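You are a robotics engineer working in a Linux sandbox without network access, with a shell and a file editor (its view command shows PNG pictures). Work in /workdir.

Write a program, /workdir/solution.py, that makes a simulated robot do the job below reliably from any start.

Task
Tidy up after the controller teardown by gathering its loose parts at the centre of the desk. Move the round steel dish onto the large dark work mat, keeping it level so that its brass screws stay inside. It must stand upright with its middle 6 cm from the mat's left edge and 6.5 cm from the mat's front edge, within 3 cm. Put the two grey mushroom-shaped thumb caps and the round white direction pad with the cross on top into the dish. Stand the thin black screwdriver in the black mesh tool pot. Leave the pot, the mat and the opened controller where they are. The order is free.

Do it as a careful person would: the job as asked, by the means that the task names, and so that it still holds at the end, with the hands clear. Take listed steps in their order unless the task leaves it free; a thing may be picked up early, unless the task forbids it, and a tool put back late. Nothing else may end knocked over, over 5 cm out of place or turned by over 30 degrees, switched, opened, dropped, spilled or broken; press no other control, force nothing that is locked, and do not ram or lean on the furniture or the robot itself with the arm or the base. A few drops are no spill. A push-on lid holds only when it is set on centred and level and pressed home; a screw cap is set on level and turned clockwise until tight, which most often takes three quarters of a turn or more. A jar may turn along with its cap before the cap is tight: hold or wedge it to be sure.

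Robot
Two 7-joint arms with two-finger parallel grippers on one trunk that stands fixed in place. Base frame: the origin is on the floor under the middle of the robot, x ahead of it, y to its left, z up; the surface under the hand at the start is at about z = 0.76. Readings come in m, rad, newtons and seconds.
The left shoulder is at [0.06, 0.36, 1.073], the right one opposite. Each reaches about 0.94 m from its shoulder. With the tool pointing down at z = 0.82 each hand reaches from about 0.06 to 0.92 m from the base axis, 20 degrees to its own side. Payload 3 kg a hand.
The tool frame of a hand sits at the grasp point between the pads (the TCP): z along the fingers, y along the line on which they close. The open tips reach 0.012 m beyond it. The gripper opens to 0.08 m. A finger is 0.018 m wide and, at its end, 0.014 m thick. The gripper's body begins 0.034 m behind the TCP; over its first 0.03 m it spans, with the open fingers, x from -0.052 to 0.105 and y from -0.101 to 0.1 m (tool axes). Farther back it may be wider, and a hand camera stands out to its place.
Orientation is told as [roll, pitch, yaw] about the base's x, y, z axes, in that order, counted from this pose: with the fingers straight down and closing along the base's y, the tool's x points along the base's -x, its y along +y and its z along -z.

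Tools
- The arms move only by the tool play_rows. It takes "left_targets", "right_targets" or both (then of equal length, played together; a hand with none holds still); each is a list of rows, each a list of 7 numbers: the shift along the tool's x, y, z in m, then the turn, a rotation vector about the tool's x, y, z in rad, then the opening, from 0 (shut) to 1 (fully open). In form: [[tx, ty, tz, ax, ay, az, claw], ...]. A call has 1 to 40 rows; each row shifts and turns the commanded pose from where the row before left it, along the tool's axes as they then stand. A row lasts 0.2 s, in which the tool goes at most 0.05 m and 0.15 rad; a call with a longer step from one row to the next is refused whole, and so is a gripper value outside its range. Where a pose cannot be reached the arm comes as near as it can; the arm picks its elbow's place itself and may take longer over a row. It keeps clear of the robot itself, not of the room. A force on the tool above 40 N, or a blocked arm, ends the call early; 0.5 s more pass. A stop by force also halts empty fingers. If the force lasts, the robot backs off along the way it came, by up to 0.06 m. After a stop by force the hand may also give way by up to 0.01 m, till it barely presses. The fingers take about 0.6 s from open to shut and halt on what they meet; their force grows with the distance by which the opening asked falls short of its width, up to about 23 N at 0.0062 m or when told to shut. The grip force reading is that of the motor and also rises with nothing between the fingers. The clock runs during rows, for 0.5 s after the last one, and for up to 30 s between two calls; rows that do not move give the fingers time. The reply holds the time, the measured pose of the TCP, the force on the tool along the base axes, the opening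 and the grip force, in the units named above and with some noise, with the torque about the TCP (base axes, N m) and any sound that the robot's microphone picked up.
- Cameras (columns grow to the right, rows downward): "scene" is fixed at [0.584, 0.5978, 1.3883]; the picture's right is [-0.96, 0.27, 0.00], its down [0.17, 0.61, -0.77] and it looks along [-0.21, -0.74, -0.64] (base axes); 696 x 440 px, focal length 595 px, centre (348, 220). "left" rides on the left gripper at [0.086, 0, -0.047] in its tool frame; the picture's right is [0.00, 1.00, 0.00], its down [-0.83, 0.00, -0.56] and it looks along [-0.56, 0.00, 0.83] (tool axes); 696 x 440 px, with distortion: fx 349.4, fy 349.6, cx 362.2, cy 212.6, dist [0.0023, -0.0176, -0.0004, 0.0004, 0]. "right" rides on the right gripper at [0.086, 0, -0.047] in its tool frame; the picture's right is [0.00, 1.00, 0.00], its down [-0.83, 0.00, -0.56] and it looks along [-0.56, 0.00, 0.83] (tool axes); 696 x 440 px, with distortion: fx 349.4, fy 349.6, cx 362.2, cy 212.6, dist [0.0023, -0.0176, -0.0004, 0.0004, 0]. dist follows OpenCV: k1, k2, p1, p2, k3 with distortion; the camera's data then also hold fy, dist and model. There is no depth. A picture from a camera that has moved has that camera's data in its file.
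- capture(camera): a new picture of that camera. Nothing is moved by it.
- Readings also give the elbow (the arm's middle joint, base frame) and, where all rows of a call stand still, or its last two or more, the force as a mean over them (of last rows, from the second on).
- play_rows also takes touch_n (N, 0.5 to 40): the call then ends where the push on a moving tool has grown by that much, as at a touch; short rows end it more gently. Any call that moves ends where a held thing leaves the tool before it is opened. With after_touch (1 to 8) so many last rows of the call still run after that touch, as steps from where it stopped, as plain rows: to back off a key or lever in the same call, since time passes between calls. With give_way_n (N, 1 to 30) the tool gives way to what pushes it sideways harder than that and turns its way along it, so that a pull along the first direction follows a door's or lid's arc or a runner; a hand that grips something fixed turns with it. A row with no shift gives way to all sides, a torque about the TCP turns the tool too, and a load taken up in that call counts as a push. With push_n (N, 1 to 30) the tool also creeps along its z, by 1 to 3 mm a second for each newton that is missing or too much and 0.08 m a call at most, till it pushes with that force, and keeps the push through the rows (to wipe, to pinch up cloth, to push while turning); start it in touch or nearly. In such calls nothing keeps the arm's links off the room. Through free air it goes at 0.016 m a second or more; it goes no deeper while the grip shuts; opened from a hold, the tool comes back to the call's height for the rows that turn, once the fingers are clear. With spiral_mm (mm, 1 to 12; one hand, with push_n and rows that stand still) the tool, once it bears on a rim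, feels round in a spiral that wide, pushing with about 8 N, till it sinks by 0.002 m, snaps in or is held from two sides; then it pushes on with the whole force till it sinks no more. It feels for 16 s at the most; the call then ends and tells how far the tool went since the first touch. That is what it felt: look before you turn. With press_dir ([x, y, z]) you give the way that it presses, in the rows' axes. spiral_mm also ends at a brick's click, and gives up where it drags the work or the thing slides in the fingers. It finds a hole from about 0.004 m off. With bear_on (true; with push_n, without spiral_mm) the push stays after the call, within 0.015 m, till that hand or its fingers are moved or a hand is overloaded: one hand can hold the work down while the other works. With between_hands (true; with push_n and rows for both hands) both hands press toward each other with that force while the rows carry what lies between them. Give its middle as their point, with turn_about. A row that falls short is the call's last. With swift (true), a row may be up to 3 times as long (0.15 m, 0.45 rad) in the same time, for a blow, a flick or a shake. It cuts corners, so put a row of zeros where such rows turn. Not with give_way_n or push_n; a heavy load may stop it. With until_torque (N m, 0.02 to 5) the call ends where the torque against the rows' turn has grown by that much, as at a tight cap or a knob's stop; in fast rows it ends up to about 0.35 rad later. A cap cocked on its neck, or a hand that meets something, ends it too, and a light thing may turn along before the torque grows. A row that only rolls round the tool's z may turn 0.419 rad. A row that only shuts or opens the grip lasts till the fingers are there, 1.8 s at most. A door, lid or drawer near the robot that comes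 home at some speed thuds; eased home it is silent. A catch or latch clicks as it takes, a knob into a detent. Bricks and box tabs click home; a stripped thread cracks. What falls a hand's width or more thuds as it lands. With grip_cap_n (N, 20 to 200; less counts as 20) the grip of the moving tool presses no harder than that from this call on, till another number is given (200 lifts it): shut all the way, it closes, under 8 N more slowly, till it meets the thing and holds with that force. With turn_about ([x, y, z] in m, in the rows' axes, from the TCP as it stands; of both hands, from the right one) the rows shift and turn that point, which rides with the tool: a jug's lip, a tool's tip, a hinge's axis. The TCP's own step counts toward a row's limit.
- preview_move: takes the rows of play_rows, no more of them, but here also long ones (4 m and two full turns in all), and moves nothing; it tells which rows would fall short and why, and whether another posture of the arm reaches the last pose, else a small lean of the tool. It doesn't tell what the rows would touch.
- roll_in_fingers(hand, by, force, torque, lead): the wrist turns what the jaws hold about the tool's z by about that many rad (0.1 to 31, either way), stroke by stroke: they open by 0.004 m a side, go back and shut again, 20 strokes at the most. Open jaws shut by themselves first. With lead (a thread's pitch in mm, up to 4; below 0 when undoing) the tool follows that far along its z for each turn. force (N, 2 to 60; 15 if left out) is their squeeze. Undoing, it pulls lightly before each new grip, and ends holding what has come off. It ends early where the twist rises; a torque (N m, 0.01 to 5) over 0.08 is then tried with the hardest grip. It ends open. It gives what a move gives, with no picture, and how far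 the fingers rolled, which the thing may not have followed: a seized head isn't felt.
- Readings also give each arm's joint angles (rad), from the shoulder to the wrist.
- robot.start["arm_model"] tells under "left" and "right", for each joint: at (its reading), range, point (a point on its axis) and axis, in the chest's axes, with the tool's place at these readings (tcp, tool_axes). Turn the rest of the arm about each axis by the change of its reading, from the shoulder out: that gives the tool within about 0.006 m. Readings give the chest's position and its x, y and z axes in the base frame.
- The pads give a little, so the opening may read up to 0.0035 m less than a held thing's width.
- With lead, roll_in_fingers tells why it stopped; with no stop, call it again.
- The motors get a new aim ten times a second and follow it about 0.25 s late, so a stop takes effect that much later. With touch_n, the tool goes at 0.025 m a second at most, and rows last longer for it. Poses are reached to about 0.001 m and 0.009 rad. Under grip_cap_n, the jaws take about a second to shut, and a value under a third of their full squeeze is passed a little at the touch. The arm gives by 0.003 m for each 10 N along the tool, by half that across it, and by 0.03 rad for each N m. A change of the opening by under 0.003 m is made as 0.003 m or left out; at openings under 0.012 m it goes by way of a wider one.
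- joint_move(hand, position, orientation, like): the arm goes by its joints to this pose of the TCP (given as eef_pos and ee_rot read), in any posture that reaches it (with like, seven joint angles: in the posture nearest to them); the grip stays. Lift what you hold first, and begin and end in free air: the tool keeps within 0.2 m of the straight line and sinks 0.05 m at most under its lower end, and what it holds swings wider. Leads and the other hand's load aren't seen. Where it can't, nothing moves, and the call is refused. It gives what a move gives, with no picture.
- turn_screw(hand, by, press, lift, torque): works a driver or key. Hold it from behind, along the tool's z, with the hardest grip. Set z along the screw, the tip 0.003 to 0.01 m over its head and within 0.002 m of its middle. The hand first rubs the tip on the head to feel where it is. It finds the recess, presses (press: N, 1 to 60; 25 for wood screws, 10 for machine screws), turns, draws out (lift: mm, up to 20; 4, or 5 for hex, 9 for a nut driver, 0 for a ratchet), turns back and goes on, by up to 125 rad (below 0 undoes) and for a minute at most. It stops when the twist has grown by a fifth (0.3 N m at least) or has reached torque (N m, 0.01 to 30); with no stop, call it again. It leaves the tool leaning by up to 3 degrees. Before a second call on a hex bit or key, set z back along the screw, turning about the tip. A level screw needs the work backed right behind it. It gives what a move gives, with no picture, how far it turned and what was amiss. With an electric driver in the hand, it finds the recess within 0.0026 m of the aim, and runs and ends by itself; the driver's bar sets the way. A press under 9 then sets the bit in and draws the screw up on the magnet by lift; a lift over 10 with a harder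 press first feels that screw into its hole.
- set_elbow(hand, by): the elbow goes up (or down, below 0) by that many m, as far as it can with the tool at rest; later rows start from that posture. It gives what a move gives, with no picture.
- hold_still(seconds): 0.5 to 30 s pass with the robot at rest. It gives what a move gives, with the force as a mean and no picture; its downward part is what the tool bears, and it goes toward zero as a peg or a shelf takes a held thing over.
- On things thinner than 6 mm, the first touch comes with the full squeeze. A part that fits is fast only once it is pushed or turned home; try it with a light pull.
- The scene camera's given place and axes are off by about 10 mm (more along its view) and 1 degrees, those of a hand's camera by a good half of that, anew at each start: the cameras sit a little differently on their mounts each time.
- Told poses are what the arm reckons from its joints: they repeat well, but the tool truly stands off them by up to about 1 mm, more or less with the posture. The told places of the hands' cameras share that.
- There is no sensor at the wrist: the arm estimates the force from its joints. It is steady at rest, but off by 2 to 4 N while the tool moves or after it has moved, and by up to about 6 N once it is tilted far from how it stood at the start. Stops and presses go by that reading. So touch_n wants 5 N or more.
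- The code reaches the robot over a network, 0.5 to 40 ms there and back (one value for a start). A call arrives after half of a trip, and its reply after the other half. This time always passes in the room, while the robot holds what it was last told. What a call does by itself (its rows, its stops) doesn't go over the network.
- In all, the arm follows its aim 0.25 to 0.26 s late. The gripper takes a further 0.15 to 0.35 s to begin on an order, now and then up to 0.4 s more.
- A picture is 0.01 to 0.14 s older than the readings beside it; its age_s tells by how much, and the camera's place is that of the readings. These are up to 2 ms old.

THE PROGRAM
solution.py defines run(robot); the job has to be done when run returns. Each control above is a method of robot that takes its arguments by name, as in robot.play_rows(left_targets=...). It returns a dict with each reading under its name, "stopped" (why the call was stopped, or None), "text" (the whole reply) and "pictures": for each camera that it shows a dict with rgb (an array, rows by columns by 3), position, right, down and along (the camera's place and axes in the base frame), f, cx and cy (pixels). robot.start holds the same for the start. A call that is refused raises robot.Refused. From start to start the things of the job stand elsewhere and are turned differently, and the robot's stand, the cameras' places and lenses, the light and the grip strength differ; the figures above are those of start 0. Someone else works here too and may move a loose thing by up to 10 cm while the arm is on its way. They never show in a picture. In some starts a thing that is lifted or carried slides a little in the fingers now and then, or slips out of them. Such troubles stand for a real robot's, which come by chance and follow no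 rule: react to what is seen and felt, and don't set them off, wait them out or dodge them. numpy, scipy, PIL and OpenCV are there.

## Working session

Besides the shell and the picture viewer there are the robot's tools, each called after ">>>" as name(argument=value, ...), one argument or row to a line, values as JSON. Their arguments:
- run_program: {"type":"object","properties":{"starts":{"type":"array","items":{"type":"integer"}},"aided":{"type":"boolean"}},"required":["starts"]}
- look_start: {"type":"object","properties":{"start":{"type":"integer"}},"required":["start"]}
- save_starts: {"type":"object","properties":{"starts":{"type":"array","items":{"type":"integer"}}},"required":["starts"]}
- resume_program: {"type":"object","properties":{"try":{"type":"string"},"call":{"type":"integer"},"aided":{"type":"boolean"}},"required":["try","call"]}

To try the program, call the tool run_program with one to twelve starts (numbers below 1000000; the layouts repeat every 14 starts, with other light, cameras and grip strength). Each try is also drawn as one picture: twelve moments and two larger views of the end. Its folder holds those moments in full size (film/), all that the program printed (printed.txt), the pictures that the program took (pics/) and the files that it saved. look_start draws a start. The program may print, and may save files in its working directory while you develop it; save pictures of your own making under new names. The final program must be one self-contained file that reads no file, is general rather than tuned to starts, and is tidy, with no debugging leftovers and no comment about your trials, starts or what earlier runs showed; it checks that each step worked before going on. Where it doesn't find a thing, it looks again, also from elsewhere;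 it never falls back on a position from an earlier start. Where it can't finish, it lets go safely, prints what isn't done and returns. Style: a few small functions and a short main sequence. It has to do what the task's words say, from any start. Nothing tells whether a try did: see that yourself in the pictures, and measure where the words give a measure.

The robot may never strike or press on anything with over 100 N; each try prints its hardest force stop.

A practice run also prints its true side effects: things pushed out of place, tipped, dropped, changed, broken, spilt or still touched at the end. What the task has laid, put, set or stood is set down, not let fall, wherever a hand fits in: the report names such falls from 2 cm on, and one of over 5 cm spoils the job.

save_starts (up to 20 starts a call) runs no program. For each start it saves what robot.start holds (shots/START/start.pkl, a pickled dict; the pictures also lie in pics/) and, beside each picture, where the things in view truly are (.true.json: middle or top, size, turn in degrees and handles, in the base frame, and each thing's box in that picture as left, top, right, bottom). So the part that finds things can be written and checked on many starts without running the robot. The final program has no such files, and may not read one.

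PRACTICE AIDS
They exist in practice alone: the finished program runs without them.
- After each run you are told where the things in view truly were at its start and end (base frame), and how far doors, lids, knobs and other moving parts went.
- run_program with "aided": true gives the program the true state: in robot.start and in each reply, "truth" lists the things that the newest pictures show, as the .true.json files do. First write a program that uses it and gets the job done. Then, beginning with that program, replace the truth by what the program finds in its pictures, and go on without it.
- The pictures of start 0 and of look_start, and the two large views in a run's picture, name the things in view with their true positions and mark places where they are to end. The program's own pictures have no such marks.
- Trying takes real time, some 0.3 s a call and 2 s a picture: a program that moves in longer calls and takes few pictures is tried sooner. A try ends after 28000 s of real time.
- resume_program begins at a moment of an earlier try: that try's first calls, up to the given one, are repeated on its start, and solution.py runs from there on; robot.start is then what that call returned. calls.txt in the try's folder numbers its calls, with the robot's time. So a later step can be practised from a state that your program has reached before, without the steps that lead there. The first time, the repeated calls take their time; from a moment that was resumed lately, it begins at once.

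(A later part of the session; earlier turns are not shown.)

>>> run_program(
  starts=[1400,2801,31416,77777,123452,250000,333333,420013,560001,654321,808085,999996],
)

```text
start 1400: the program ran to its end; ended at 199 s after 113 calls; force stops 0; side effects: none; picture: runs/029_start1400/film.png
truly, at the start (base frame, m): screw dish middle [0.541, -0.027, 0.772], turned -68.0 degrees; black work mat top [0.693, -0.01, 0.763], turned -90.0 degrees; black precision screwdriver middle [0.697, -0.187, 0.769], turned 161.0 degrees; tool pot middle [0.552, -0.385, 0.809], turned 171.0 degrees; white direction pad middle [0.476, 0.188, 0.764], turned 113.0 degrees; used thumb cap middle [0.429, 0.116, 0.77], turned 39.0 degrees; used thumb cap middle [0.453, -0.134, 0.77], turned 62.0 degrees; green thumbstick board middle [0.69, -0.445, 0.772], turned -85.0 degrees; silicone heat mat middle [0.688, -0.438, 0.761], turned -88.0 degrees; foam swab middle [0.712, -0.325, 0.763], turned -8.0 degrees; soldering station switch middle [0.815, -0.515, 0.833], slid to 0.0 (shut 0.0, open 0.01); soldering temperature dial middle [0.783, -0.5, 0.78], turned to 130.0 degrees (shut 0.0, open 250.0); soldering iron cord middle [0.671, -0.568, 0.766]; soldering iron middle [0.705, -0.63, 0.798], turned 90.0 degrees; right trigger middle [0.813, -0.177, 0.8], turned to -0.0 degrees (shut 0.0, open 18.0); red battery lead middle [0.764, -0.138, 0.794]
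truly, at the end (base frame, m): screw dish middle [0.693, -0.01, 0.775], turned -71.0 degrees; black work mat top [0.693, -0.01, 0.763], turned -90.0 degrees; black precision screwdriver middle [0.551, -0.41, 0.829], turned 121.0 degrees; tool pot middle [0.552, -0.385, 0.809], turned 171.0 degrees; white direction pad middle [0.713, -0.005, 0.783], turned 153.0 degrees; used thumb cap middle [0.672, -0.01, 0.788], turned 62.0 degrees; used thumb cap middle [0.699, -0.025, 0.787], turned 32.0 degrees; repair card middle [0.66, 0.33, 0.76], turned -86.0 degrees
truly, parts that move: soldering station switch slides from 0 (shut) to 10 (open) mm: 0 at the start, 0 to 0 on the way, 0 at the end; soldering temperature dial turns from 0 (shut) to 250 (open) degrees: 130 at the start, 130 to 130 on the way, 130 at the end; right trigger turns from 0 (shut) to 18 (open) degrees: -0 at the start, -0 to -0 on the way, -0 at the end; inner thumbstick turns from 0 (shut) to 22 (open) degrees: 0 at the start, 0 to 0 on the way, 0 at the end; parts scale tare button slides from 0 (shut) to 2 (open) mm: -0 at the start, -0 to -0 on the way, -0 at the end; right bumper button slides from 0 (shut) to 1 (open) mm: -0 at the start, -0 to -0 on the way, -0 at the end; right paddle microswitch button slides from 0 (shut) to 1 (open) mm: -0 at the start, -0 to -0 on the way, -0 at the end

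start 2801: the program ran to its end; ended at 230 s after 131 calls; force stops 0; side effects: none; picture: runs/029_start2801/film.png
truly, at the start (base frame, m): screw dish middle [0.52, 0.295, 0.772], turned -172.0 degrees; black work mat top [0.643, 0.04, 0.763], turned -90.0 degrees; black precision screwdriver middle [0.647, -0.137, 0.769], turned 161.0 degrees; tool pot middle [0.368, -0.273, 0.809], turned -145.0 degrees; white direction pad middle [0.538, -0.073, 0.764], turned 144.0 degrees; used thumb cap middle [0.378, -0.042, 0.77], turned 178.0 degrees; used thumb cap middle [0.496, -0.149, 0.77], turned -18.0 degrees; soldering station switch middle [0.765, -0.465, 0.833], slid to 0.0 (shut 0.0, open 0.01); foam swab middle [0.662, -0.275, 0.763], turned -8.0 degrees; green thumbstick board middle [0.64, -0.395, 0.772], turned -85.0 degrees; silicone heat mat middle [0.638, -0.388, 0.761], turned -88.0 degrees; right trigger middle [0.763, -0.127, 0.8], turned to -0.0 degrees (shut 0.0, open 18.0); fume fan rotor middle [0.9, -0.315, 0.843], turned to -0.0 degrees (shut 0.0, open 360.0); red battery lead middle [0.714, -0.088, 0.794]; soldering temperature dial middle [0.733, -0.45, 0.78], turned to 130.0 degrees (shut 0.0, open 250.0); repair card middle [0.61, 0.38, 0.76], turned -86.0 degrees
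truly, at the end (base frame, m): screw dish middle [0.643, 0.04, 0.775], turned -174.0 degrees; black work mat top [0.643, 0.04, 0.763], turned -90.0 degrees; black precision screwdriver middle [0.377, -0.297, 0.829], turned 138.0 degrees; tool pot middle [0.368, -0.273, 0.809], turned -145.0 degrees; white direction pad middle [0.66, 0.054, 0.781], turned -146.0 degrees; used thumb cap middle [0.646, 0.026, 0.787], turned 142.0 degrees; used thumb cap middle [0.622, 0.04, 0.787], turned 18.0 degrees; repair card middle [0.61, 0.38, 0.76], turned -86.0 degrees; green thumbstick board middle [0.64, -0.395, 0.772], turned -85.0 degrees; silicone heat mat middle [0.638, -0.388, 0.761], turned -88.0 degrees; soldering iron cord middle [0.621, -0.518, 0.766]; soldering iron middle [0.655, -0.58, 0.798], turned 90.0 degrees
truly, parts that move: soldering station switch slides from 0 (shut) to 10 (open) mm: 0 at the start, 0 to 0 on the way, 0 at the end; right trigger turns from 0 (shut) to 18 (open) degrees: -0 at the start, -0 to -0 on the way, -0 at the end; fume fan rotor turns from 0 (shut) to 360 (open) degrees: -0 at the start, -0 to -0 on the way, -0 at the end; soldering temperature dial turns from 0 (shut) to 250 (open) degrees: 130 at the start, 130 to 130 on the way, 130 at the end; parts scale tare button slides from 0 (shut) to 2 (open) mm: -0 at the start, -0 to -0 on the way, -0 at the end; inner thumbstick turns from 0 (shut) to 22 (open) degrees: 0 at the start, 0 to 0 on the way, 0 at the end; left trigger turns from 0 (shut) to 18 (open) degrees: -0 at the start, -0 to -0 on the way, -0 at the end; outer thumbstick turns from 0 (shut) to 22 (open) degrees: 0 at the start, 0 to 0 on the way, 0 at the end
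Trouble in putting the parts in the dish: stopped in row 13 (left hand): the held thing left the tool; the commanded pose is now the measured one

start 31416: the program ran to its end; ended at 224 s after 133 calls; force stops 1, the hardest at 40 N; side effects: none; picture: runs/029_start31416/film.png
truly, at the start (base frame, m): screw dish middle [0.541, -0.027, 0.772], turned -68.0 degrees; black work mat top [0.693, -0.01, 0.763], turned -90.0 degrees; black precision screwdriver middle [0.697, -0.187, 0.769], turned 161.0 degrees; tool pot middle [0.552, -0.385, 0.809], turned 171.0 degrees; white direction pad middle [0.476, 0.188, 0.764], turned 113.0 degrees; used thumb cap middle [0.429, 0.116, 0.77], turned 39.0 degrees; used thumb cap middle [0.453, -0.134, 0.77], turned 62.0 degrees; green thumbstick board middle [0.69, -0.445, 0.772], turned -85.0 degrees; silicone heat mat middle [0.688, -0.438, 0.761], turned -88.0 degrees; foam swab middle [0.712, -0.325, 0.763], turned -8.0 degrees
truly, at the end (base frame, m): screw dish middle [0.692, -0.008, 0.775], turned -70.0 degrees; black work mat top [0.693, -0.01, 0.763], turned -90.0 degrees; black precision screwdriver middle [0.551, -0.409, 0.829], turned 120.0 degrees; tool pot middle [0.552, -0.385, 0.809], turned 171.0 degrees; white direction pad middle [0.715, 0.005, 0.781], turned 156.0 degrees; used thumb cap middle [0.689, -0.016, 0.788], turned 64.0 degrees; used thumb cap middle [0.711, -0.027, 0.787], turned 49.0 degrees; repair card middle [0.66, 0.33, 0.76], turned -86.0 degrees
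truly, parts that move: inner thumbstick turns from 0 (shut) to 22 (open) degrees: 0 at the start, 0 to 0 on the way, 0 at the end; right trigger turns from 0 (shut) to 18 (open) degrees: -0 at the start, -0 to -0 on the way, -0 at the end; soldering temperature dial turns from 0 (shut) to 250 (open) degrees: 130 at the start, 130 to 130 on the way, 130 at the end; soldering station switch slides from 0 (shut) to 10 (open) mm: 0 at the start, 0 to 0 on the way, 0 at the end; parts scale tare button slides from 0 (shut) to 2 (open) mm: -0 at the start, -0 to -0 on the way, -0 at the end; left trigger turns from 0 (shut) to 18 (open) degrees: -0 at the start, -0 to -0 on the way, -0 at the end; right bumper button slides from 0 (shut) to 1 (open) mm: -0 at the start, -0 to -0 on the way, -0 at the end; right paddle microswitch button slides from 0 (shut) to 1 (open) mm: -0 at the start, -0 to -0 on the way, -0 at the end
Trouble in putting the parts in the dish: stopped in row 3 (left hand): the held thing left the tool; the commanded pose is now the measured one

start 77777: the program ran to its end; ended at 228 s after 131 calls; force stops 0; side effects: none; picture: runs/029_start77777/film.png
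truly, at the start (base frame, m): screw dish middle [0.498, 0.287, 0.772], turned 41.0 degrees; black work mat top [0.643, 0.04, 0.763], turned -90.0 degrees; black precision screwdriver middle [0.647, -0.137, 0.769], turned 161.0 degrees; tool pot middle [0.391, -0.256, 0.809], turned 68.0 degrees; white direction pad middle [0.36, 0.032, 0.764], turned -31.0 degrees; used thumb cap middle [0.544, 0.065, 0.77], turned -151.0 degrees; used thumb cap middle [0.431, -0.041, 0.77], turned 112.0 degrees; repair card middle [0.61, 0.38, 0.76], turned -86.0 degrees; white cell pack middle [0.721, 0.302, 0.765], turned -87.0 degrees; right motor lead middle [0.701, -0.096, 0.792]; open ink pad middle [0.715, 0.415, 0.765], turned -90.0 degrees; foam swab middle [0.662, -0.275, 0.763], turned -8.0 degrees; red battery lead middle [0.714, -0.088, 0.794]; right trigger middle [0.763, -0.127, 0.8], turned to -0.0 degrees (shut 0.0, open 18.0); blue cell pack middle [0.763, 0.306, 0.765], turned -95.0 degrees; grey-faced rumble motor middle [0.689, -0.082, 0.772], turned -86.0 degrees
truly, at the end (base frame, m): screw dish middle [0.644, 0.04, 0.775], turned 41.0 degrees; black work mat top [0.643, 0.04, 0.763], turned -90.0 degrees; black precision screwdriver middle [0.401, -0.278, 0.829], turned 137.0 degrees; tool pot middle [0.391, -0.256, 0.809], turned 68.0 degrees; white direction pad middle [0.66, 0.05, 0.783], turned 31.0 degrees; used thumb cap middle [0.647, 0.027, 0.787], turned 145.0 degrees; used thumb cap middle [0.624, 0.038, 0.787], turned 149.0 degrees; repair card middle [0.61, 0.38, 0.76], turned -86.0 degrees; green thumbstick board middle [0.64, -0.395, 0.772], turned -85.0 degrees; silicone heat mat middle [0.638, -0.388, 0.761], turned -88.0 degrees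; soldering iron cord middle [0.621, -0.518, 0.766]; soldering iron middle [0.655, -0.58, 0.798], turned 90.0 degrees
truly, parts that move: right trigger turns from 0 (shut) to 18 (open) degrees: -0 at the start, -0 to -0 on the way, -0 at the end; parts scale tare button slides from 0 (shut) to 2 (open) mm: -0 at the start, -0 to -0 on the way, -0 at the end; soldering station switch slides from 0 (shut) to 10 (open) mm: 0 at the start, 0 to 0 on the way, 0 at the end; soldering temperature dial turns from 0 (shut) to 250 (open) degrees: 130 at the start, 130 to 130 on the way, 130 at the end; inner thumbstick turns from 0 (shut) to 22 (open) degrees: 0 at the start, 0 to 0 on the way, 0 at the end; left trigger turns from 0 (shut) to 18 (open) degrees: -0 at the start, -0 to -0 on the way, -0 at the end; outer thumbstick turns from 0 (shut) to 22 (open) degrees: 0 at the start, 0 to 0 on the way, 0 at the end; left bumper button slides from 0 (shut) to 1 (open) mm: -0 at the start, -0 to -0 on the way, -0 at the end
Trouble in putting the parts in the dish: the fingers missed the part

start 123452: the program ran to its end; ended at 198 s after 113 calls; force stops 0; side effects: none; picture: runs/029_start123452/film.png
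truly, at the start (base frame, m): screw dish middle [0.541, -0.027, 0.772], turned -68.0 degrees; black work mat top [0.693, -0.01, 0.763], turned -90.0 degrees; black precision screwdriver middle [0.697, -0.187, 0.769], turned 161.0 degrees; tool pot middle [0.552, -0.385, 0.809], turned 171.0 degrees; white direction pad middle [0.476, 0.188, 0.764], turned 113.0 degrees; used thumb cap middle [0.429, 0.116, 0.77], turned 39.0 degrees; used thumb cap middle [0.453, -0.134, 0.77], turned 62.0 degrees; white cell pack middle [0.771, 0.252, 0.765], turned -87.0 degrees; right motor lead middle [0.751, -0.146, 0.792]; red battery lead middle [0.764, -0.138, 0.794]; repair card middle [0.66, 0.33, 0.76], turned -86.0 degrees; blue cell pack middle [0.813, 0.256, 0.765], turned -95.0 degrees; grey-faced rumble motor middle [0.739, -0.132, 0.772], turned -86.0 degrees; foam swab middle [0.712, -0.325, 0.763], turned -8.0 degrees; blue pry tool middle [0.791, 0.02, 0.764], turned -83.0 degrees; isopropyl alcohol spray trigger middle [1.024, 0.057, 0.94], turned to -0.0 degrees (shut 0.0, open 20.0)
truly, at the end (base frame, m): screw dish middle [0.694, -0.008, 0.775], turned -69.0 degrees; black work mat top [0.693, -0.01, 0.763], turned -90.0 degrees; black precision screwdriver middle [0.552, -0.409, 0.829], turned 117.0 degrees; tool pot middle [0.552, -0.385, 0.809], turned 171.0 degrees; white direction pad middle [0.71, 0.006, 0.782], turned 155.0 degrees; used thumb cap middle [0.674, -0.009, 0.789], turned 69.0 degrees; used thumb cap middle [0.698, -0.024, 0.787], turned 37.0 degrees; repair card middle [0.66, 0.33, 0.76], turned -86.0 degrees; green thumbstick board middle [0.69, -0.445, 0.772], turned -85.0 degrees
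truly, parts that move: isopropyl alcohol spray trigger turns from 0 (shut) to 20 (open) degrees: -0 at the start, -0 to -0 on the way, -0 at the end; inner thumbstick turns from 0 (shut) to 22 (open) degrees: 0 at the start, 0 to 0 on the way, 0 at the end; soldering temperature dial turns from 0 (shut) to 250 (open) degrees: 130 at the start, 130 to 130 on the way, 130 at the end; soldering station switch slides from 0 (shut) to 10 (open) mm: 0 at the start, 0 to 0 on the way, 0 at the end; parts scale tare button slides from 0 (shut) to 2 (open) mm: -0 at the start, -0 to -0 on the way, -0 at the end; right trigger turns from 0 (shut) to 18 (open) degrees: -0 at the start, -0 to -0 on the way, -0 at the end; right bumper button slides from 0 (shut) to 1 (open) mm: -0 at the start, -0 to -0 on the way, -0 at the end

start 250000: the program ran to its end; ended at 200 s after 113 calls; force stops 0; side effects: none; picture: runs/029_start250000/film.png
truly, at the start (base frame, m): screw dish middle [0.566, 0.309, 0.772], turned -176.0 degrees; black work mat top [0.693, 0.09, 0.763], turned -90.0 degrees; black precision screwdriver middle [0.697, -0.087, 0.769], turned 161.0 degrees; tool pot middle [0.437, -0.239, 0.809], turned 33.0 degrees; white direction pad middle [0.498, 0.198, 0.764], turned -59.0 degrees; used thumb cap middle [0.552, -0.016, 0.77], turned -141.0 degrees; used thumb cap middle [0.609, -0.009, 0.77], turned 47.0 degrees; red battery lead middle [0.764, -0.038, 0.794]; grey-faced rumble motor middle [0.739, -0.032, 0.772], turned -86.0 degrees; foam swab middle [0.712, -0.225, 0.763], turned -8.0 degrees; right trigger middle [0.813, -0.077, 0.8], turned to -0.0 degrees (shut 0.0, open 18.0); pouch battery middle [0.747, -0.005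, 0.773], turned -62.0 degrees; opened game controller middle [0.791, -0.021, 0.792], turned -107.0 degrees; work mat middle [0.753, -0.003, 0.761], turned -90.0 degrees; silver-faced rumble motor middle [0.761, 0.019, 0.772], turned -94.0 degrees; right bumper button middle [0.818, -0.072, 0.783], slid to -0.0 (shut 0.0, open 0.001)
truly, at the end (base frame, m): screw dish middle [0.69, 0.093, 0.775], turned -180.0 degrees; black work mat top [0.693, 0.09, 0.763], turned -90.0 degrees; black precision screwdriver middle [0.445, -0.264, 0.829], turned 137.0 degrees; tool pot middle [0.438, -0.241, 0.809], turned 34.0 degrees; white direction pad middle [0.698, 0.078, 0.782], turned -129.0 degrees; used thumb cap middle [0.708, 0.104, 0.787], turned -88.0 degrees; used thumb cap middle [0.67, 0.096, 0.787], turned 52.0 degrees; soldering iron cord middle [0.671, -0.468, 0.766]; soldering iron middle [0.705, -0.53, 0.798], turned 90.0 degrees
truly, parts that move: right trigger turns from 0 (shut) to 18 (open) degrees: -0 at the start, -0 to -0 on the way, -0 at the end; right bumper button slides from 0 (shut) to 1 (open) mm: -0 at the start, -0 to -0 on the way, -0 at the end; soldering station switch slides from 0 (shut) to 10 (open) mm: 0 at the start, 0 to 0 on the way, 0 at the end; soldering temperature dial turns from 0 (shut) to 250 (open) degrees: 130 at the start, 130 to 130 on the way, 130 at the end; inner thumbstick turns from 0 (shut) to 22 (open) degrees: 0 at the start, 0 to 0 on the way, 0 at the end; parts scale tare button slides from 0 (shut) to 2 (open) mm: -0 at the start, -0 to -0 on the way, -0 at the end; outer thumbstick turns from 0 (shut) to 22 (open) degrees: 0 at the start, 0 to 0 on the way, 0 at the end; left trigger turns from 0 (shut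) to 18 (open) degrees: -0 at the start, -0 to -0 on the way, -0 at the end

start 333333: the program ran to its end; ended at 218 s after 129 calls; force stops 0; side effects: none; picture: runs/029_start333333/film.png
truly, at the start (base frame, m): screw dish middle [0.498, 0.287, 0.772], turned 41.0 degrees; black work mat top [0.643, 0.04, 0.763], turned -90.0 degrees; black precision screwdriver middle [0.647, -0.137, 0.769], turned 161.0 degrees; tool pot middle [0.391, -0.256, 0.809], turned 68.0 degrees; white direction pad middle [0.36, 0.032, 0.764], turned -31.0 degrees; used thumb cap middle [0.544, 0.065, 0.77], turned -151.0 degrees; used thumb cap middle [0.431, -0.041, 0.77], turned 112.0 degrees; repair card middle [0.61, 0.38, 0.76], turned -86.0 degrees; white cell pack middle [0.721, 0.302, 0.765], turned -87.0 degrees; blue cell pack middle [0.763, 0.306, 0.765], turned -95.0 degrees; open ink pad middle [0.715, 0.415, 0.765], turned -90.0 degrees; black cell pack middle [0.805, 0.31, 0.765], turned -84.0 degrees; rubber stamp middle [0.8, 0.42, 0.799], turned -90.0 degrees; right motor lead middle [0.701, -0.096, 0.792]; red battery lead middle [0.714, -0.088, 0.794]; grey-faced rumble motor middle [0.689, -0.082, 0.772], turned -86.0 degrees
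truly, at the end (base frame, m): screw dish middle [0.644, 0.041, 0.775], turned 44.0 degrees; black work mat top [0.643, 0.04, 0.763], turned -90.0 degrees; black precision screwdriver middle [0.399, -0.279, 0.829], turned 124.0 degrees; tool pot middle [0.391, -0.257, 0.809], turned 68.0 degrees; white direction pad middle [0.624, 0.042, 0.781], turned 11.0 degrees; used thumb cap middle [0.65, 0.028, 0.787], turned 145.0 degrees; used thumb cap middle [0.657, 0.054, 0.787], turned 54.0 degrees; repair card middle [0.61, 0.38, 0.76], turned -86.0 degrees; green thumbstick board middle [0.64, -0.395, 0.772], turned -85.0 degrees; silicone heat mat middle [0.638, -0.388, 0.761], turned -88.0 degrees; soldering iron cord middle [0.621, -0.518, 0.766]; soldering iron middle [0.655, -0.58, 0.798], turned 90.0 degrees
truly, parts that move: parts scale tare button slides from 0 (shut) to 2 (open) mm: -0 at the start, -0 to -0 on the way, -0 at the end; right trigger turns from 0 (shut) to 18 (open) degrees: -0 at the start, -0 to -0 on the way, -0 at the end; soldering station switch slides from 0 (shut) to 10 (open) mm: 0 at the start, 0 to 0 on the way, 0 at the end; soldering temperature dial turns from 0 (shut) to 250 (open) degrees: 130 at the start, 130 to 130 on the way, 130 at the end; inner thumbstick turns from 0 (shut) to 22 (open) degrees: 0 at the start, 0 to 0 on the way, 0 at the end; left trigger turns from 0 (shut) to 18 (open) degrees: -0 at the start, -0 to -0 on the way, -0 at the end; outer thumbstick turns from 0 (shut) to 22 (open) degrees: 0 at the start, 0 to 0 on the way, 0 at the end; charge key slides from 0 (shut) to 2 (open) mm: -0 at the start, -0 to -0 on the way, -0 at the end
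Trouble in putting the parts in the dish: stopped in row 8 (left hand): the held thing left the tool; the commanded pose is now the measured one

start 420013: the program ran to its end; ended at 205 s after 113 calls; force stops 0; side effects: none; picture: runs/029_start420013/film.png
truly, at the start (base frame, m): screw dish middle [0.673, 0.214, 0.772], turned -79.0 degrees; black work mat top [0.743, -0.01, 0.763], turned -90.0 degrees; black precision screwdriver middle [0.747, -0.187, 0.769], turned 161.0 degrees; tool pot middle [0.546, -0.117, 0.809], turned 55.0 degrees; white direction pad middle [0.515, 0.054, 0.764], turned -107.0 degrees; used thumb cap middle [0.622, 0.0, 0.77], turned 146.0 degrees; used thumb cap middle [0.439, -0.145, 0.77], turned 26.0 degrees; repair card middle [0.71, 0.33, 0.76], turned -86.0 degrees; white cell pack middle [0.821, 0.252, 0.765], turned -87.0 degrees; open ink pad middle [0.815, 0.365, 0.765], turned -90.0 degrees; blue cell pack middle [0.863, 0.256, 0.765], turned -95.0 degrees; right motor lead middle [0.801, -0.146, 0.792]
truly, at the end (base frame, m): screw dish middle [0.744, -0.008, 0.775], turned -79.0 degrees; black work mat top [0.743, -0.01, 0.763], turned -90.0 degrees; black precision screwdriver middle [0.561, -0.141, 0.829], turned 131.0 degrees; tool pot middle [0.547, -0.119, 0.809], turned 56.0 degrees; white direction pad middle [0.723, -0.007, 0.782], turned -80.0 degrees; used thumb cap middle [0.753, -0.024, 0.787], turned 72.0 degrees; used thumb cap middle [0.758, 0.0, 0.787], turned 113.0 degrees
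truly, parts that move: soldering temperature dial turns from 0 (shut) to 250 (open) degrees: 130 at the start, 130 to 130 on the way, 130 at the end; inner thumbstick turns from 0 (shut) to 22 (open) degrees: 0 at the start, 0 to 0 on the way, 0 at the end; right trigger turns from 0 (shut) to 18 (open) degrees: -0 at the start, -0 to -0 on the way, -0 at the end; parts scale tare button slides from 0 (shut) to 2 (open) mm: -0 at the start, -0 to -0 on the way, -0 at the end; outer thumbstick turns from 0 (shut) to 22 (open) degrees: 0 at the start, 0 to 0 on the way, 0 at the end; right bumper button slides from 0 (shut) to 1 (open) mm: -0 at the start, -0 to -0 on the way, -0 at the end; right paddle microswitch button slides from 0 (shut) to 1 (open) mm: -0 at the start, -0 to -0 on the way, -0 at the end; gold reset button slides from 0 (shut) to 1 (open) mm: -0 at the start, -0 to -0 on the way, -0 at the end

start 560001: the program ran to its end; ended at 199 s after 111 calls; force stops 0; side effects: none; picture: runs/029_start560001/film.png
truly, at the start (base frame, m): screw dish middle [0.52, 0.295, 0.772], turned -172.0 degrees; black work mat top [0.643, 0.04, 0.763], turned -90.0 degrees; black precision screwdriver middle [0.647, -0.137, 0.769], turned 161.0 degrees; tool pot middle [0.368, -0.273, 0.809], turned -145.0 degrees; white direction pad middle [0.538, -0.073, 0.764], turned 144.0 degrees; used thumb cap middle [0.378, -0.042, 0.77], turned 178.0 degrees; used thumb cap middle [0.496, -0.149, 0.77], turned -18.0 degrees; right trigger middle [0.763, -0.127, 0.8], turned to -0.0 degrees (shut 0.0, open 18.0); red battery lead middle [0.714, -0.088, 0.794]; foam swab middle [0.662, -0.275, 0.763], turned -8.0 degrees; grey-faced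 rumble motor middle [0.689, -0.082, 0.772], turned -86.0 degrees; opened game controller middle [0.741, -0.071, 0.792], turned -107.0 degrees; right bumper button middle [0.768, -0.122, 0.783], slid to -0.0 (shut 0.0, open 0.001); wire clip middle [0.764, -0.2, 0.764], turned -90.0 degrees; left motor lead middle [0.721, -0.034, 0.789]; pouch battery middle [0.697, -0.055, 0.773], turned -62.0 degrees
truly, at the end (base frame, m): screw dish middle [0.644, 0.041, 0.775], turned -171.0 degrees; black work mat top [0.643, 0.04, 0.763], turned -90.0 degrees; black precision screwdriver middle [0.374, -0.296, 0.829], turned 123.0 degrees; tool pot middle [0.368, -0.273, 0.809], turned -145.0 degrees; white direction pad middle [0.624, 0.041, 0.782], turned 177.0 degrees; used thumb cap middle [0.65, 0.028, 0.787], turned 150.0 degrees; used thumb cap middle [0.658, 0.054, 0.787], turned 53.0 degrees; repair card middle [0.61, 0.38, 0.76], turned -86.0 degrees; green thumbstick board middle [0.64, -0.395, 0.772], turned -85.0 degrees; silicone heat mat middle [0.638, -0.388, 0.761], turned -88.0 degrees; soldering iron cord middle [0.621, -0.518, 0.766]; soldering iron middle [0.655, -0.58, 0.798], turned 90.0 degrees
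truly, parts that move: right trigger turns from 0 (shut) to 18 (open) degrees: -0 at the start, -0 to -0 on the way, -0 at the end; right bumper button slides from 0 (shut) to 1 (open) mm: -0 at the start, -0 to -0 on the way, -0 at the end; parts scale tare button slides from 0 (shut) to 2 (open) mm: -0 at the start, -0 to -0 on the way, -0 at the end; soldering station switch slides from 0 (shut) to 10 (open) mm: 0 at the start, 0 to 0 on the way, 0 at the end; soldering temperature dial turns from 0 (shut) to 250 (open) degrees: 130 at the start, 130 to 130 on the way, 130 at the end; inner thumbstick turns from 0 (shut) to 22 (open) degrees: 0 at the start, 0 to 0 on the way, 0 at the end; left trigger turns from 0 (shut) to 18 (open) degrees: -0 at the start, -0 to -0 on the way, -0 at the end; outer thumbstick turns from 0 (shut) to 22 (open) degrees: 0 at the start, 0 to 0 on the way, 0 at the end

start 654321: the program ran to its end; ended at 215 s after 114 calls; force stops 0; side effects: none; picture: runs/029_start654321/film.png
truly, at the start (base frame, m): screw dish middle [0.54, 0.426, 0.772], turned 101.0 degrees; black work mat top [0.693, 0.09, 0.763], turned -90.0 degrees; black precision screwdriver middle [0.697, -0.087, 0.769], turned 161.0 degrees; tool pot middle [0.516, -0.409, 0.809], turned -38.0 degrees; white direction pad middle [0.537, 0.283, 0.764], turned 149.0 degrees; used thumb cap middle [0.401, 0.181, 0.77], turned 106.0 degrees; used thumb cap middle [0.362, 0.036, 0.77], turned 149.0 degrees; red battery lead middle [0.764, -0.038, 0.794]; repair card middle [0.66, 0.43, 0.76], turned -86.0 degrees; grey-faced rumble motor middle [0.739, -0.032, 0.772], turned -86.0 degrees; right trigger middle [0.813, -0.077, 0.8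], turned to -0.0 degrees (shut 0.0, open 18.0); opened game controller middle [0.791, -0.021, 0.792], turned -107.0 degrees; pouch battery middle [0.747, -0.005, 0.773], turned -62.0 degrees; silver-faced rumble motor middle [0.761, 0.019, 0.772], turned -94.0 degrees; right bumper button middle [0.818, -0.072, 0.783], slid to -0.0 (shut 0.0, open 0.001); work mat middle [0.753, -0.003, 0.761], turned -90.0 degrees
truly, at the end (base frame, m): screw dish middle [0.694, 0.092, 0.775], turned 102.0 degrees; black work mat top [0.693, 0.09, 0.763], turned -90.0 degrees; black precision screwdriver middle [0.515, -0.435, 0.829], turned 97.0 degrees; tool pot middle [0.516, -0.412, 0.809], turned -37.0 degrees; white direction pad middle [0.702, 0.08, 0.781], turned 87.0 degrees; used thumb cap middle [0.675, 0.094, 0.787], turned 119.0 degrees; used thumb cap middle [0.711, 0.109, 0.788], turned -143.0 degrees; repair card middle [0.66, 0.43, 0.76], turned -86.0 degrees; soldering iron cord middle [0.671, -0.468, 0.766]; soldering iron middle [0.705, -0.53, 0.798], turned 90.0 degrees
truly, parts that move: right trigger turns from 0 (shut) to 18 (open) degrees: -0 at the start, -0 to -0 on the way, -0 at the end; right bumper button slides from 0 (shut) to 1 (open) mm: -0 at the start, -0 to -0 on the way, -0 at the end; soldering station switch slides from 0 (shut) to 10 (open) mm: 0 at the start, 0 to 0 on the way, 0 at the end; soldering temperature dial turns from 0 (shut) to 250 (open) degrees: 130 at the start, 130 to 130 on the way, 130 at the end; inner thumbstick turns from 0 (shut) to 22 (open) degrees: 0 at the start, 0 to 0 on the way, 0 at the end; parts scale tare button slides from 0 (shut) to 2 (open) mm: -0 at the start, -0 to -0 on the way, -0 at the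 end; outer thumbstick turns from 0 (shut) to 22 (open) degrees: 0 at the start, 0 to 0 on the way, 0 at the end; right paddle microswitch button slides from 0 (shut) to 1 (open) mm: -0 at the start, -0 to -0 on the way, -0 at the end

start 808085: the program ran to its end; ended at 200 s after 114 calls; force stops 0; side effects: none; picture: runs/029_start808085/film.png
truly, at the start (base frame, m): screw dish middle [0.54, 0.341, 0.772], turned -44.0 degrees; black work mat top [0.693, 0.04, 0.763], turned -90.0 degrees; black precision screwdriver middle [0.697, -0.137, 0.769], turned 161.0 degrees; tool pot middle [0.435, -0.306, 0.809], turned -17.0 degrees; white direction pad middle [0.576, -0.065, 0.764], turned 136.0 degrees; used thumb cap middle [0.4, 0.304, 0.77], turned -1.0 degrees; used thumb cap middle [0.45, -0.085, 0.77], turned -129.0 degrees; right motor lead middle [0.751, -0.096, 0.792]; brass screw middle [0.542, 0.322, 0.775], turned 140.0 degrees; red battery lead middle [0.764, -0.088, 0.794]; brass screw middle [0.551, 0.349, 0.775], turned 10.0 degrees; foam swab middle [0.712, -0.275, 0.763], turned -8.0 degrees; brass screw middle [0.531, 0.335, 0.775], turned -110.0 degrees; right trigger middle [0.813, -0.127, 0.8], turned to -0.0 degrees (shut 0.0, open 18.0); brass screw middle [0.538, 0.358, 0.775], turned -60.0 degrees; grey-faced rumble motor middle [0.739, -0.082, 0.772], turned -86.0 degrees
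truly, at the end (base frame, m): screw dish middle [0.694, 0.042, 0.775], turned -44.0 degrees; black work mat top [0.693, 0.04, 0.763], turned -90.0 degrees; black precision screwdriver middle [0.44, -0.33, 0.829], turned 98.0 degrees; tool pot middle [0.435, -0.306, 0.809], turned -17.0 degrees; white direction pad middle [0.674, 0.042, 0.782], turned 158.0 degrees; used thumb cap middle [0.697, 0.024, 0.787], turned -73.0 degrees; used thumb cap middle [0.711, 0.056, 0.787], turned -63.0 degrees; repair card middle [0.66, 0.38, 0.76], turned -86.0 degrees; green thumbstick board middle [0.69, -0.395, 0.772], turned -85.0 degrees
truly, parts that move: right trigger turns from 0 (shut) to 18 (open) degrees: -0 at the start, -0 to -0 on the way, -0 at the end; parts scale tare button slides from 0 (shut) to 2 (open) mm: -0 at the start, -0 to -0 on the way, -0 at the end; inner thumbstick turns from 0 (shut) to 22 (open) degrees: 0 at the start, 0 to 0 on the way, 0 at the end; left trigger turns from 0 (shut) to 18 (open) degrees: -0 at the start, -0 to -0 on the way, -0 at the end; outer thumbstick turns from 0 (shut) to 22 (open) degrees: 0 at the start, 0 to 0 on the way, 0 at the end; right bumper button slides from 0 (shut) to 1 (open) mm: -0 at the start, -0 to -0 on the way, -0 at the end; right paddle microswitch button slides from 0 (shut) to 1 (open) mm: -0 at the start, -0 to -0 on the way, -0 at the end; right trigger microswitch button slides from 0 (shut) to 1 (open) mm: -0 at the start, -0 to -0 on the way, -0 at the end

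start 999996: the program ran to its end; ended at 192 s after 111 calls; force stops 0; side effects: none; picture: runs/029_start999996/film.png
truly, at the start (base frame, m): screw dish middle [0.541, 0.178, 0.772], turned -95.0 degrees; black work mat top [0.643, 0.04, 0.763], turned -90.0 degrees; black precision screwdriver middle [0.647, -0.137, 0.769], turned 161.0 degrees; tool pot middle [0.38, -0.452, 0.809], turned -85.0 degrees; white direction pad middle [0.408, 0.25, 0.764], turned 34.0 degrees; used thumb cap middle [0.551, 0.058, 0.77], turned 34.0 degrees; used thumb cap middle [0.363, -0.133, 0.77], turned 134.0 degrees; foam swab middle [0.662, -0.275, 0.763], turned -8.0 degrees; green thumbstick board middle [0.64, -0.395, 0.772], turned -85.0 degrees; silicone heat mat middle [0.638, -0.388, 0.761], turned -88.0 degrees; soldering station switch middle [0.765, -0.465, 0.833], slid to 0.0 (shut 0.0, open 0.01); red battery lead middle [0.714, -0.088, 0.794]; right trigger middle [0.763, -0.127, 0.8], turned to -0.0 degrees (shut 0.0, open 18.0); wire clip middle [0.764, -0.2, 0.764], turned -90.0 degrees; grey-faced rumble motor middle [0.689, -0.082, 0.772], turned -86.0 degrees; soldering temperature dial middle [0.733, -0.45, 0.78], turned to 130.0 degrees (shut 0.0, open 250.0)
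truly, at the end (base frame, m): screw dish middle [0.642, 0.041, 0.775], turned -95.0 degrees; black work mat top [0.643, 0.041, 0.763], turned -90.0 degrees; black precision screwdriver middle [0.376, -0.476, 0.829], turned 76.0 degrees; tool pot middle [0.38, -0.452, 0.809], turned -85.0 degrees; white direction pad middle [0.622, 0.036, 0.783], turned 50.0 degrees; used thumb cap middle [0.649, 0.025, 0.787], turned -22.0 degrees; used thumb cap middle [0.659, 0.055, 0.787], turned -143.0 degrees; repair card middle [0.61, 0.38, 0.76], turned -86.0 degrees; green thumbstick board middle [0.64, -0.395, 0.772], turned -85.0 degrees; silicone heat mat middle [0.638, -0.388, 0.761], turned -88.0 degrees; soldering iron cord middle [0.621, -0.518, 0.766]; soldering iron middle [0.655, -0.58, 0.798], turned 90.0 degrees
truly, parts that move: soldering station switch slides from 0 (shut) to 10 (open) mm: 0 at the start, 0 to 0 on the way, 0 at the end; right trigger turns from 0 (shut) to 18 (open) degrees: -0 at the start, -0 to -0 on the way, -0 at the end; soldering temperature dial turns from 0 (shut) to 250 (open) degrees: 130 at the start, 130 to 130 on the way, 130 at the end; parts scale tare button slides from 0 (shut) to 2 (open) mm: -0 at the start, -0 to -0 on the way, -0 at the end; inner thumbstick turns from 0 (shut) to 22 (open) degrees: 0 at the start, 0 to 0 on the way, 0 at the end; left trigger turns from 0 (shut) to 18 (open) degrees: -0 at the start, -0 to -0 on the way, -0 at the end; right bumper button slides from 0 (shut) to 1 (open) mm: -0 at the start, -0 to -0 on the way, -0 at the end; right paddle microswitch button slides from 0 (shut) to 1 (open) mm: -0 at the start, -0 to -0 on the way, -0 at the end
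```

```bash
cd /workdir && python3 - <<'EOF'
import glob,cv2,numpy as np
ims=[]
for d in sorted(glob.glob('runs/029_*')):
    L=sorted(glob.glob(d+'/pics/*left.png')); R=sorted(glob.glob(d+'/pics/*right.png'))
    a=cv2.imread(L[-1])[60:260,262:462]; b=cv2.imread(R[-1])[40:300,232:492]
    im=np.hstack([cv2.resize(a,(220,220),interpolation=cv2.INTER_CUBIC),cv2.resize(b,(220,220))])
    cv2.putText(im,d.split('start')[-1],(4,16),0,0.55,(0,255,255),1); ims.append(im)
cv2.imwrite('dev/g.png',np.vstack([np.hstack(ims[i:i+3]) for i in range(0,12,3)]))
rows=[]
for s in (2801,31416,77777,333333):
    d=f'runs/029_start{s}'
    L=sorted(glob.glob(d+'/pics/*left.png'))[7:25]
    row=[]
    for f in L:
        im=cv2.resize(cv2.imread(f)[:400,112:612],(160,128),interpolation=cv2.INTER_AREA); cv2.putText(im,f"{s} {f[-12:-9]}",(2,10),0,0.35,(0,255,255),1); row.append(im)
    while len(row)<18: row.append(0*row[0])
    rows+= [np.hstack(row[:9]),np.hstack(row[9:])]
cv2.imwrite('dev/h.png',np.vstack(rows))
EOF
grep -i "stop\|force" runs/029_start31416/calls.txt | head
```

```text
(no output)
```

View /workdir/dev/g.png

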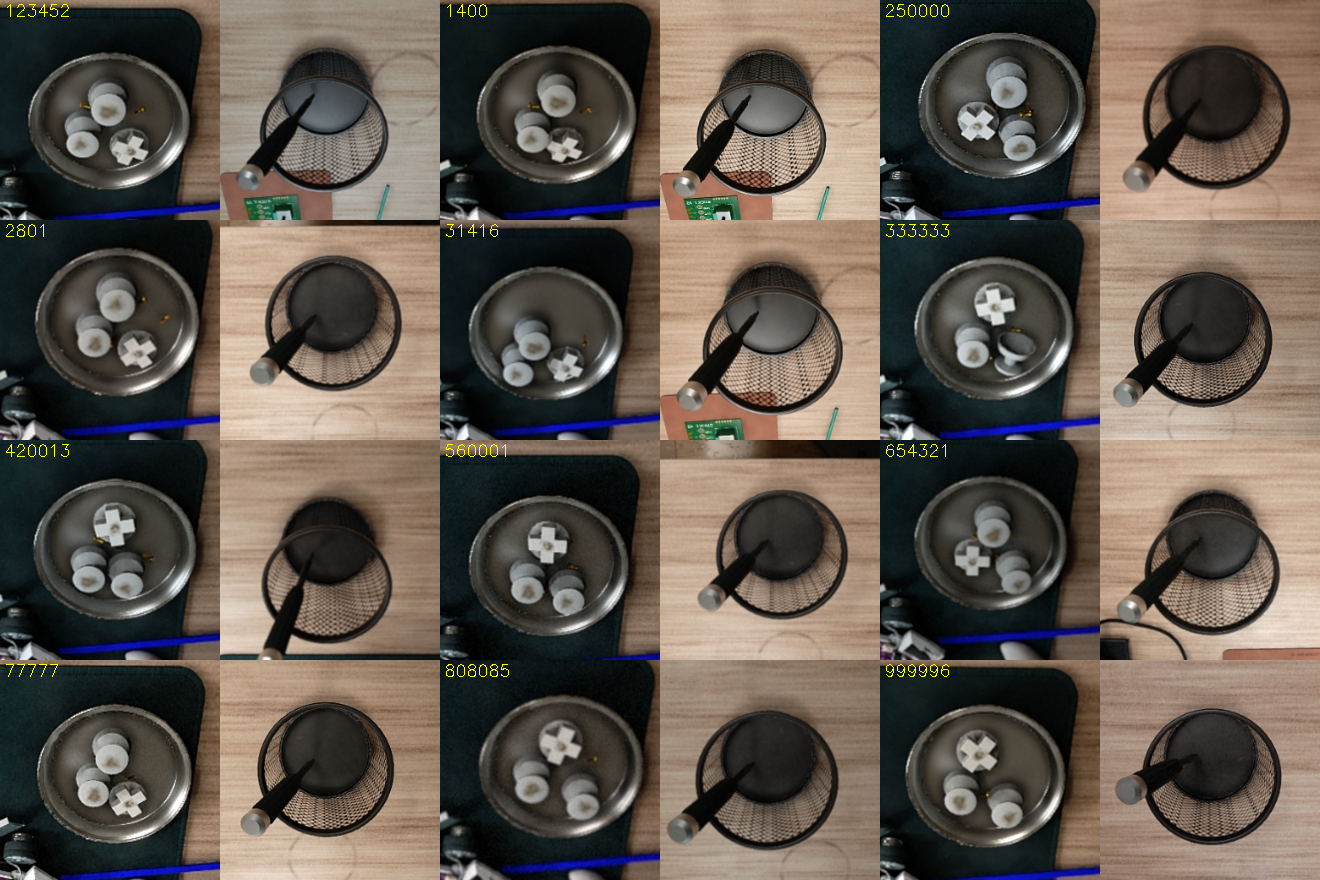

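View /workdir/dev/h.png

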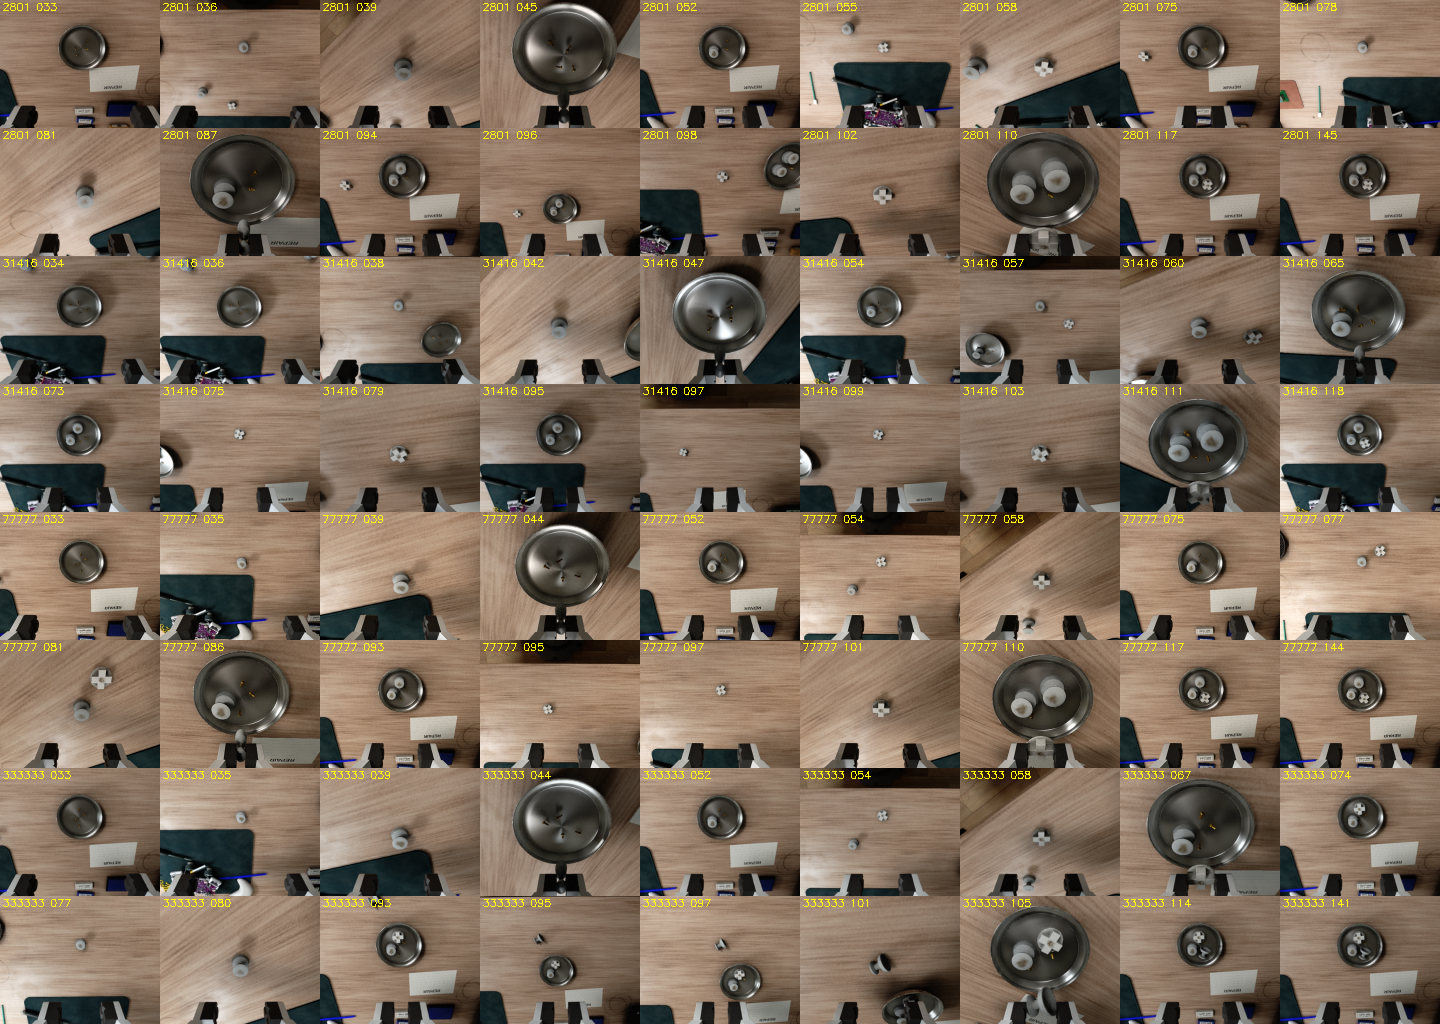

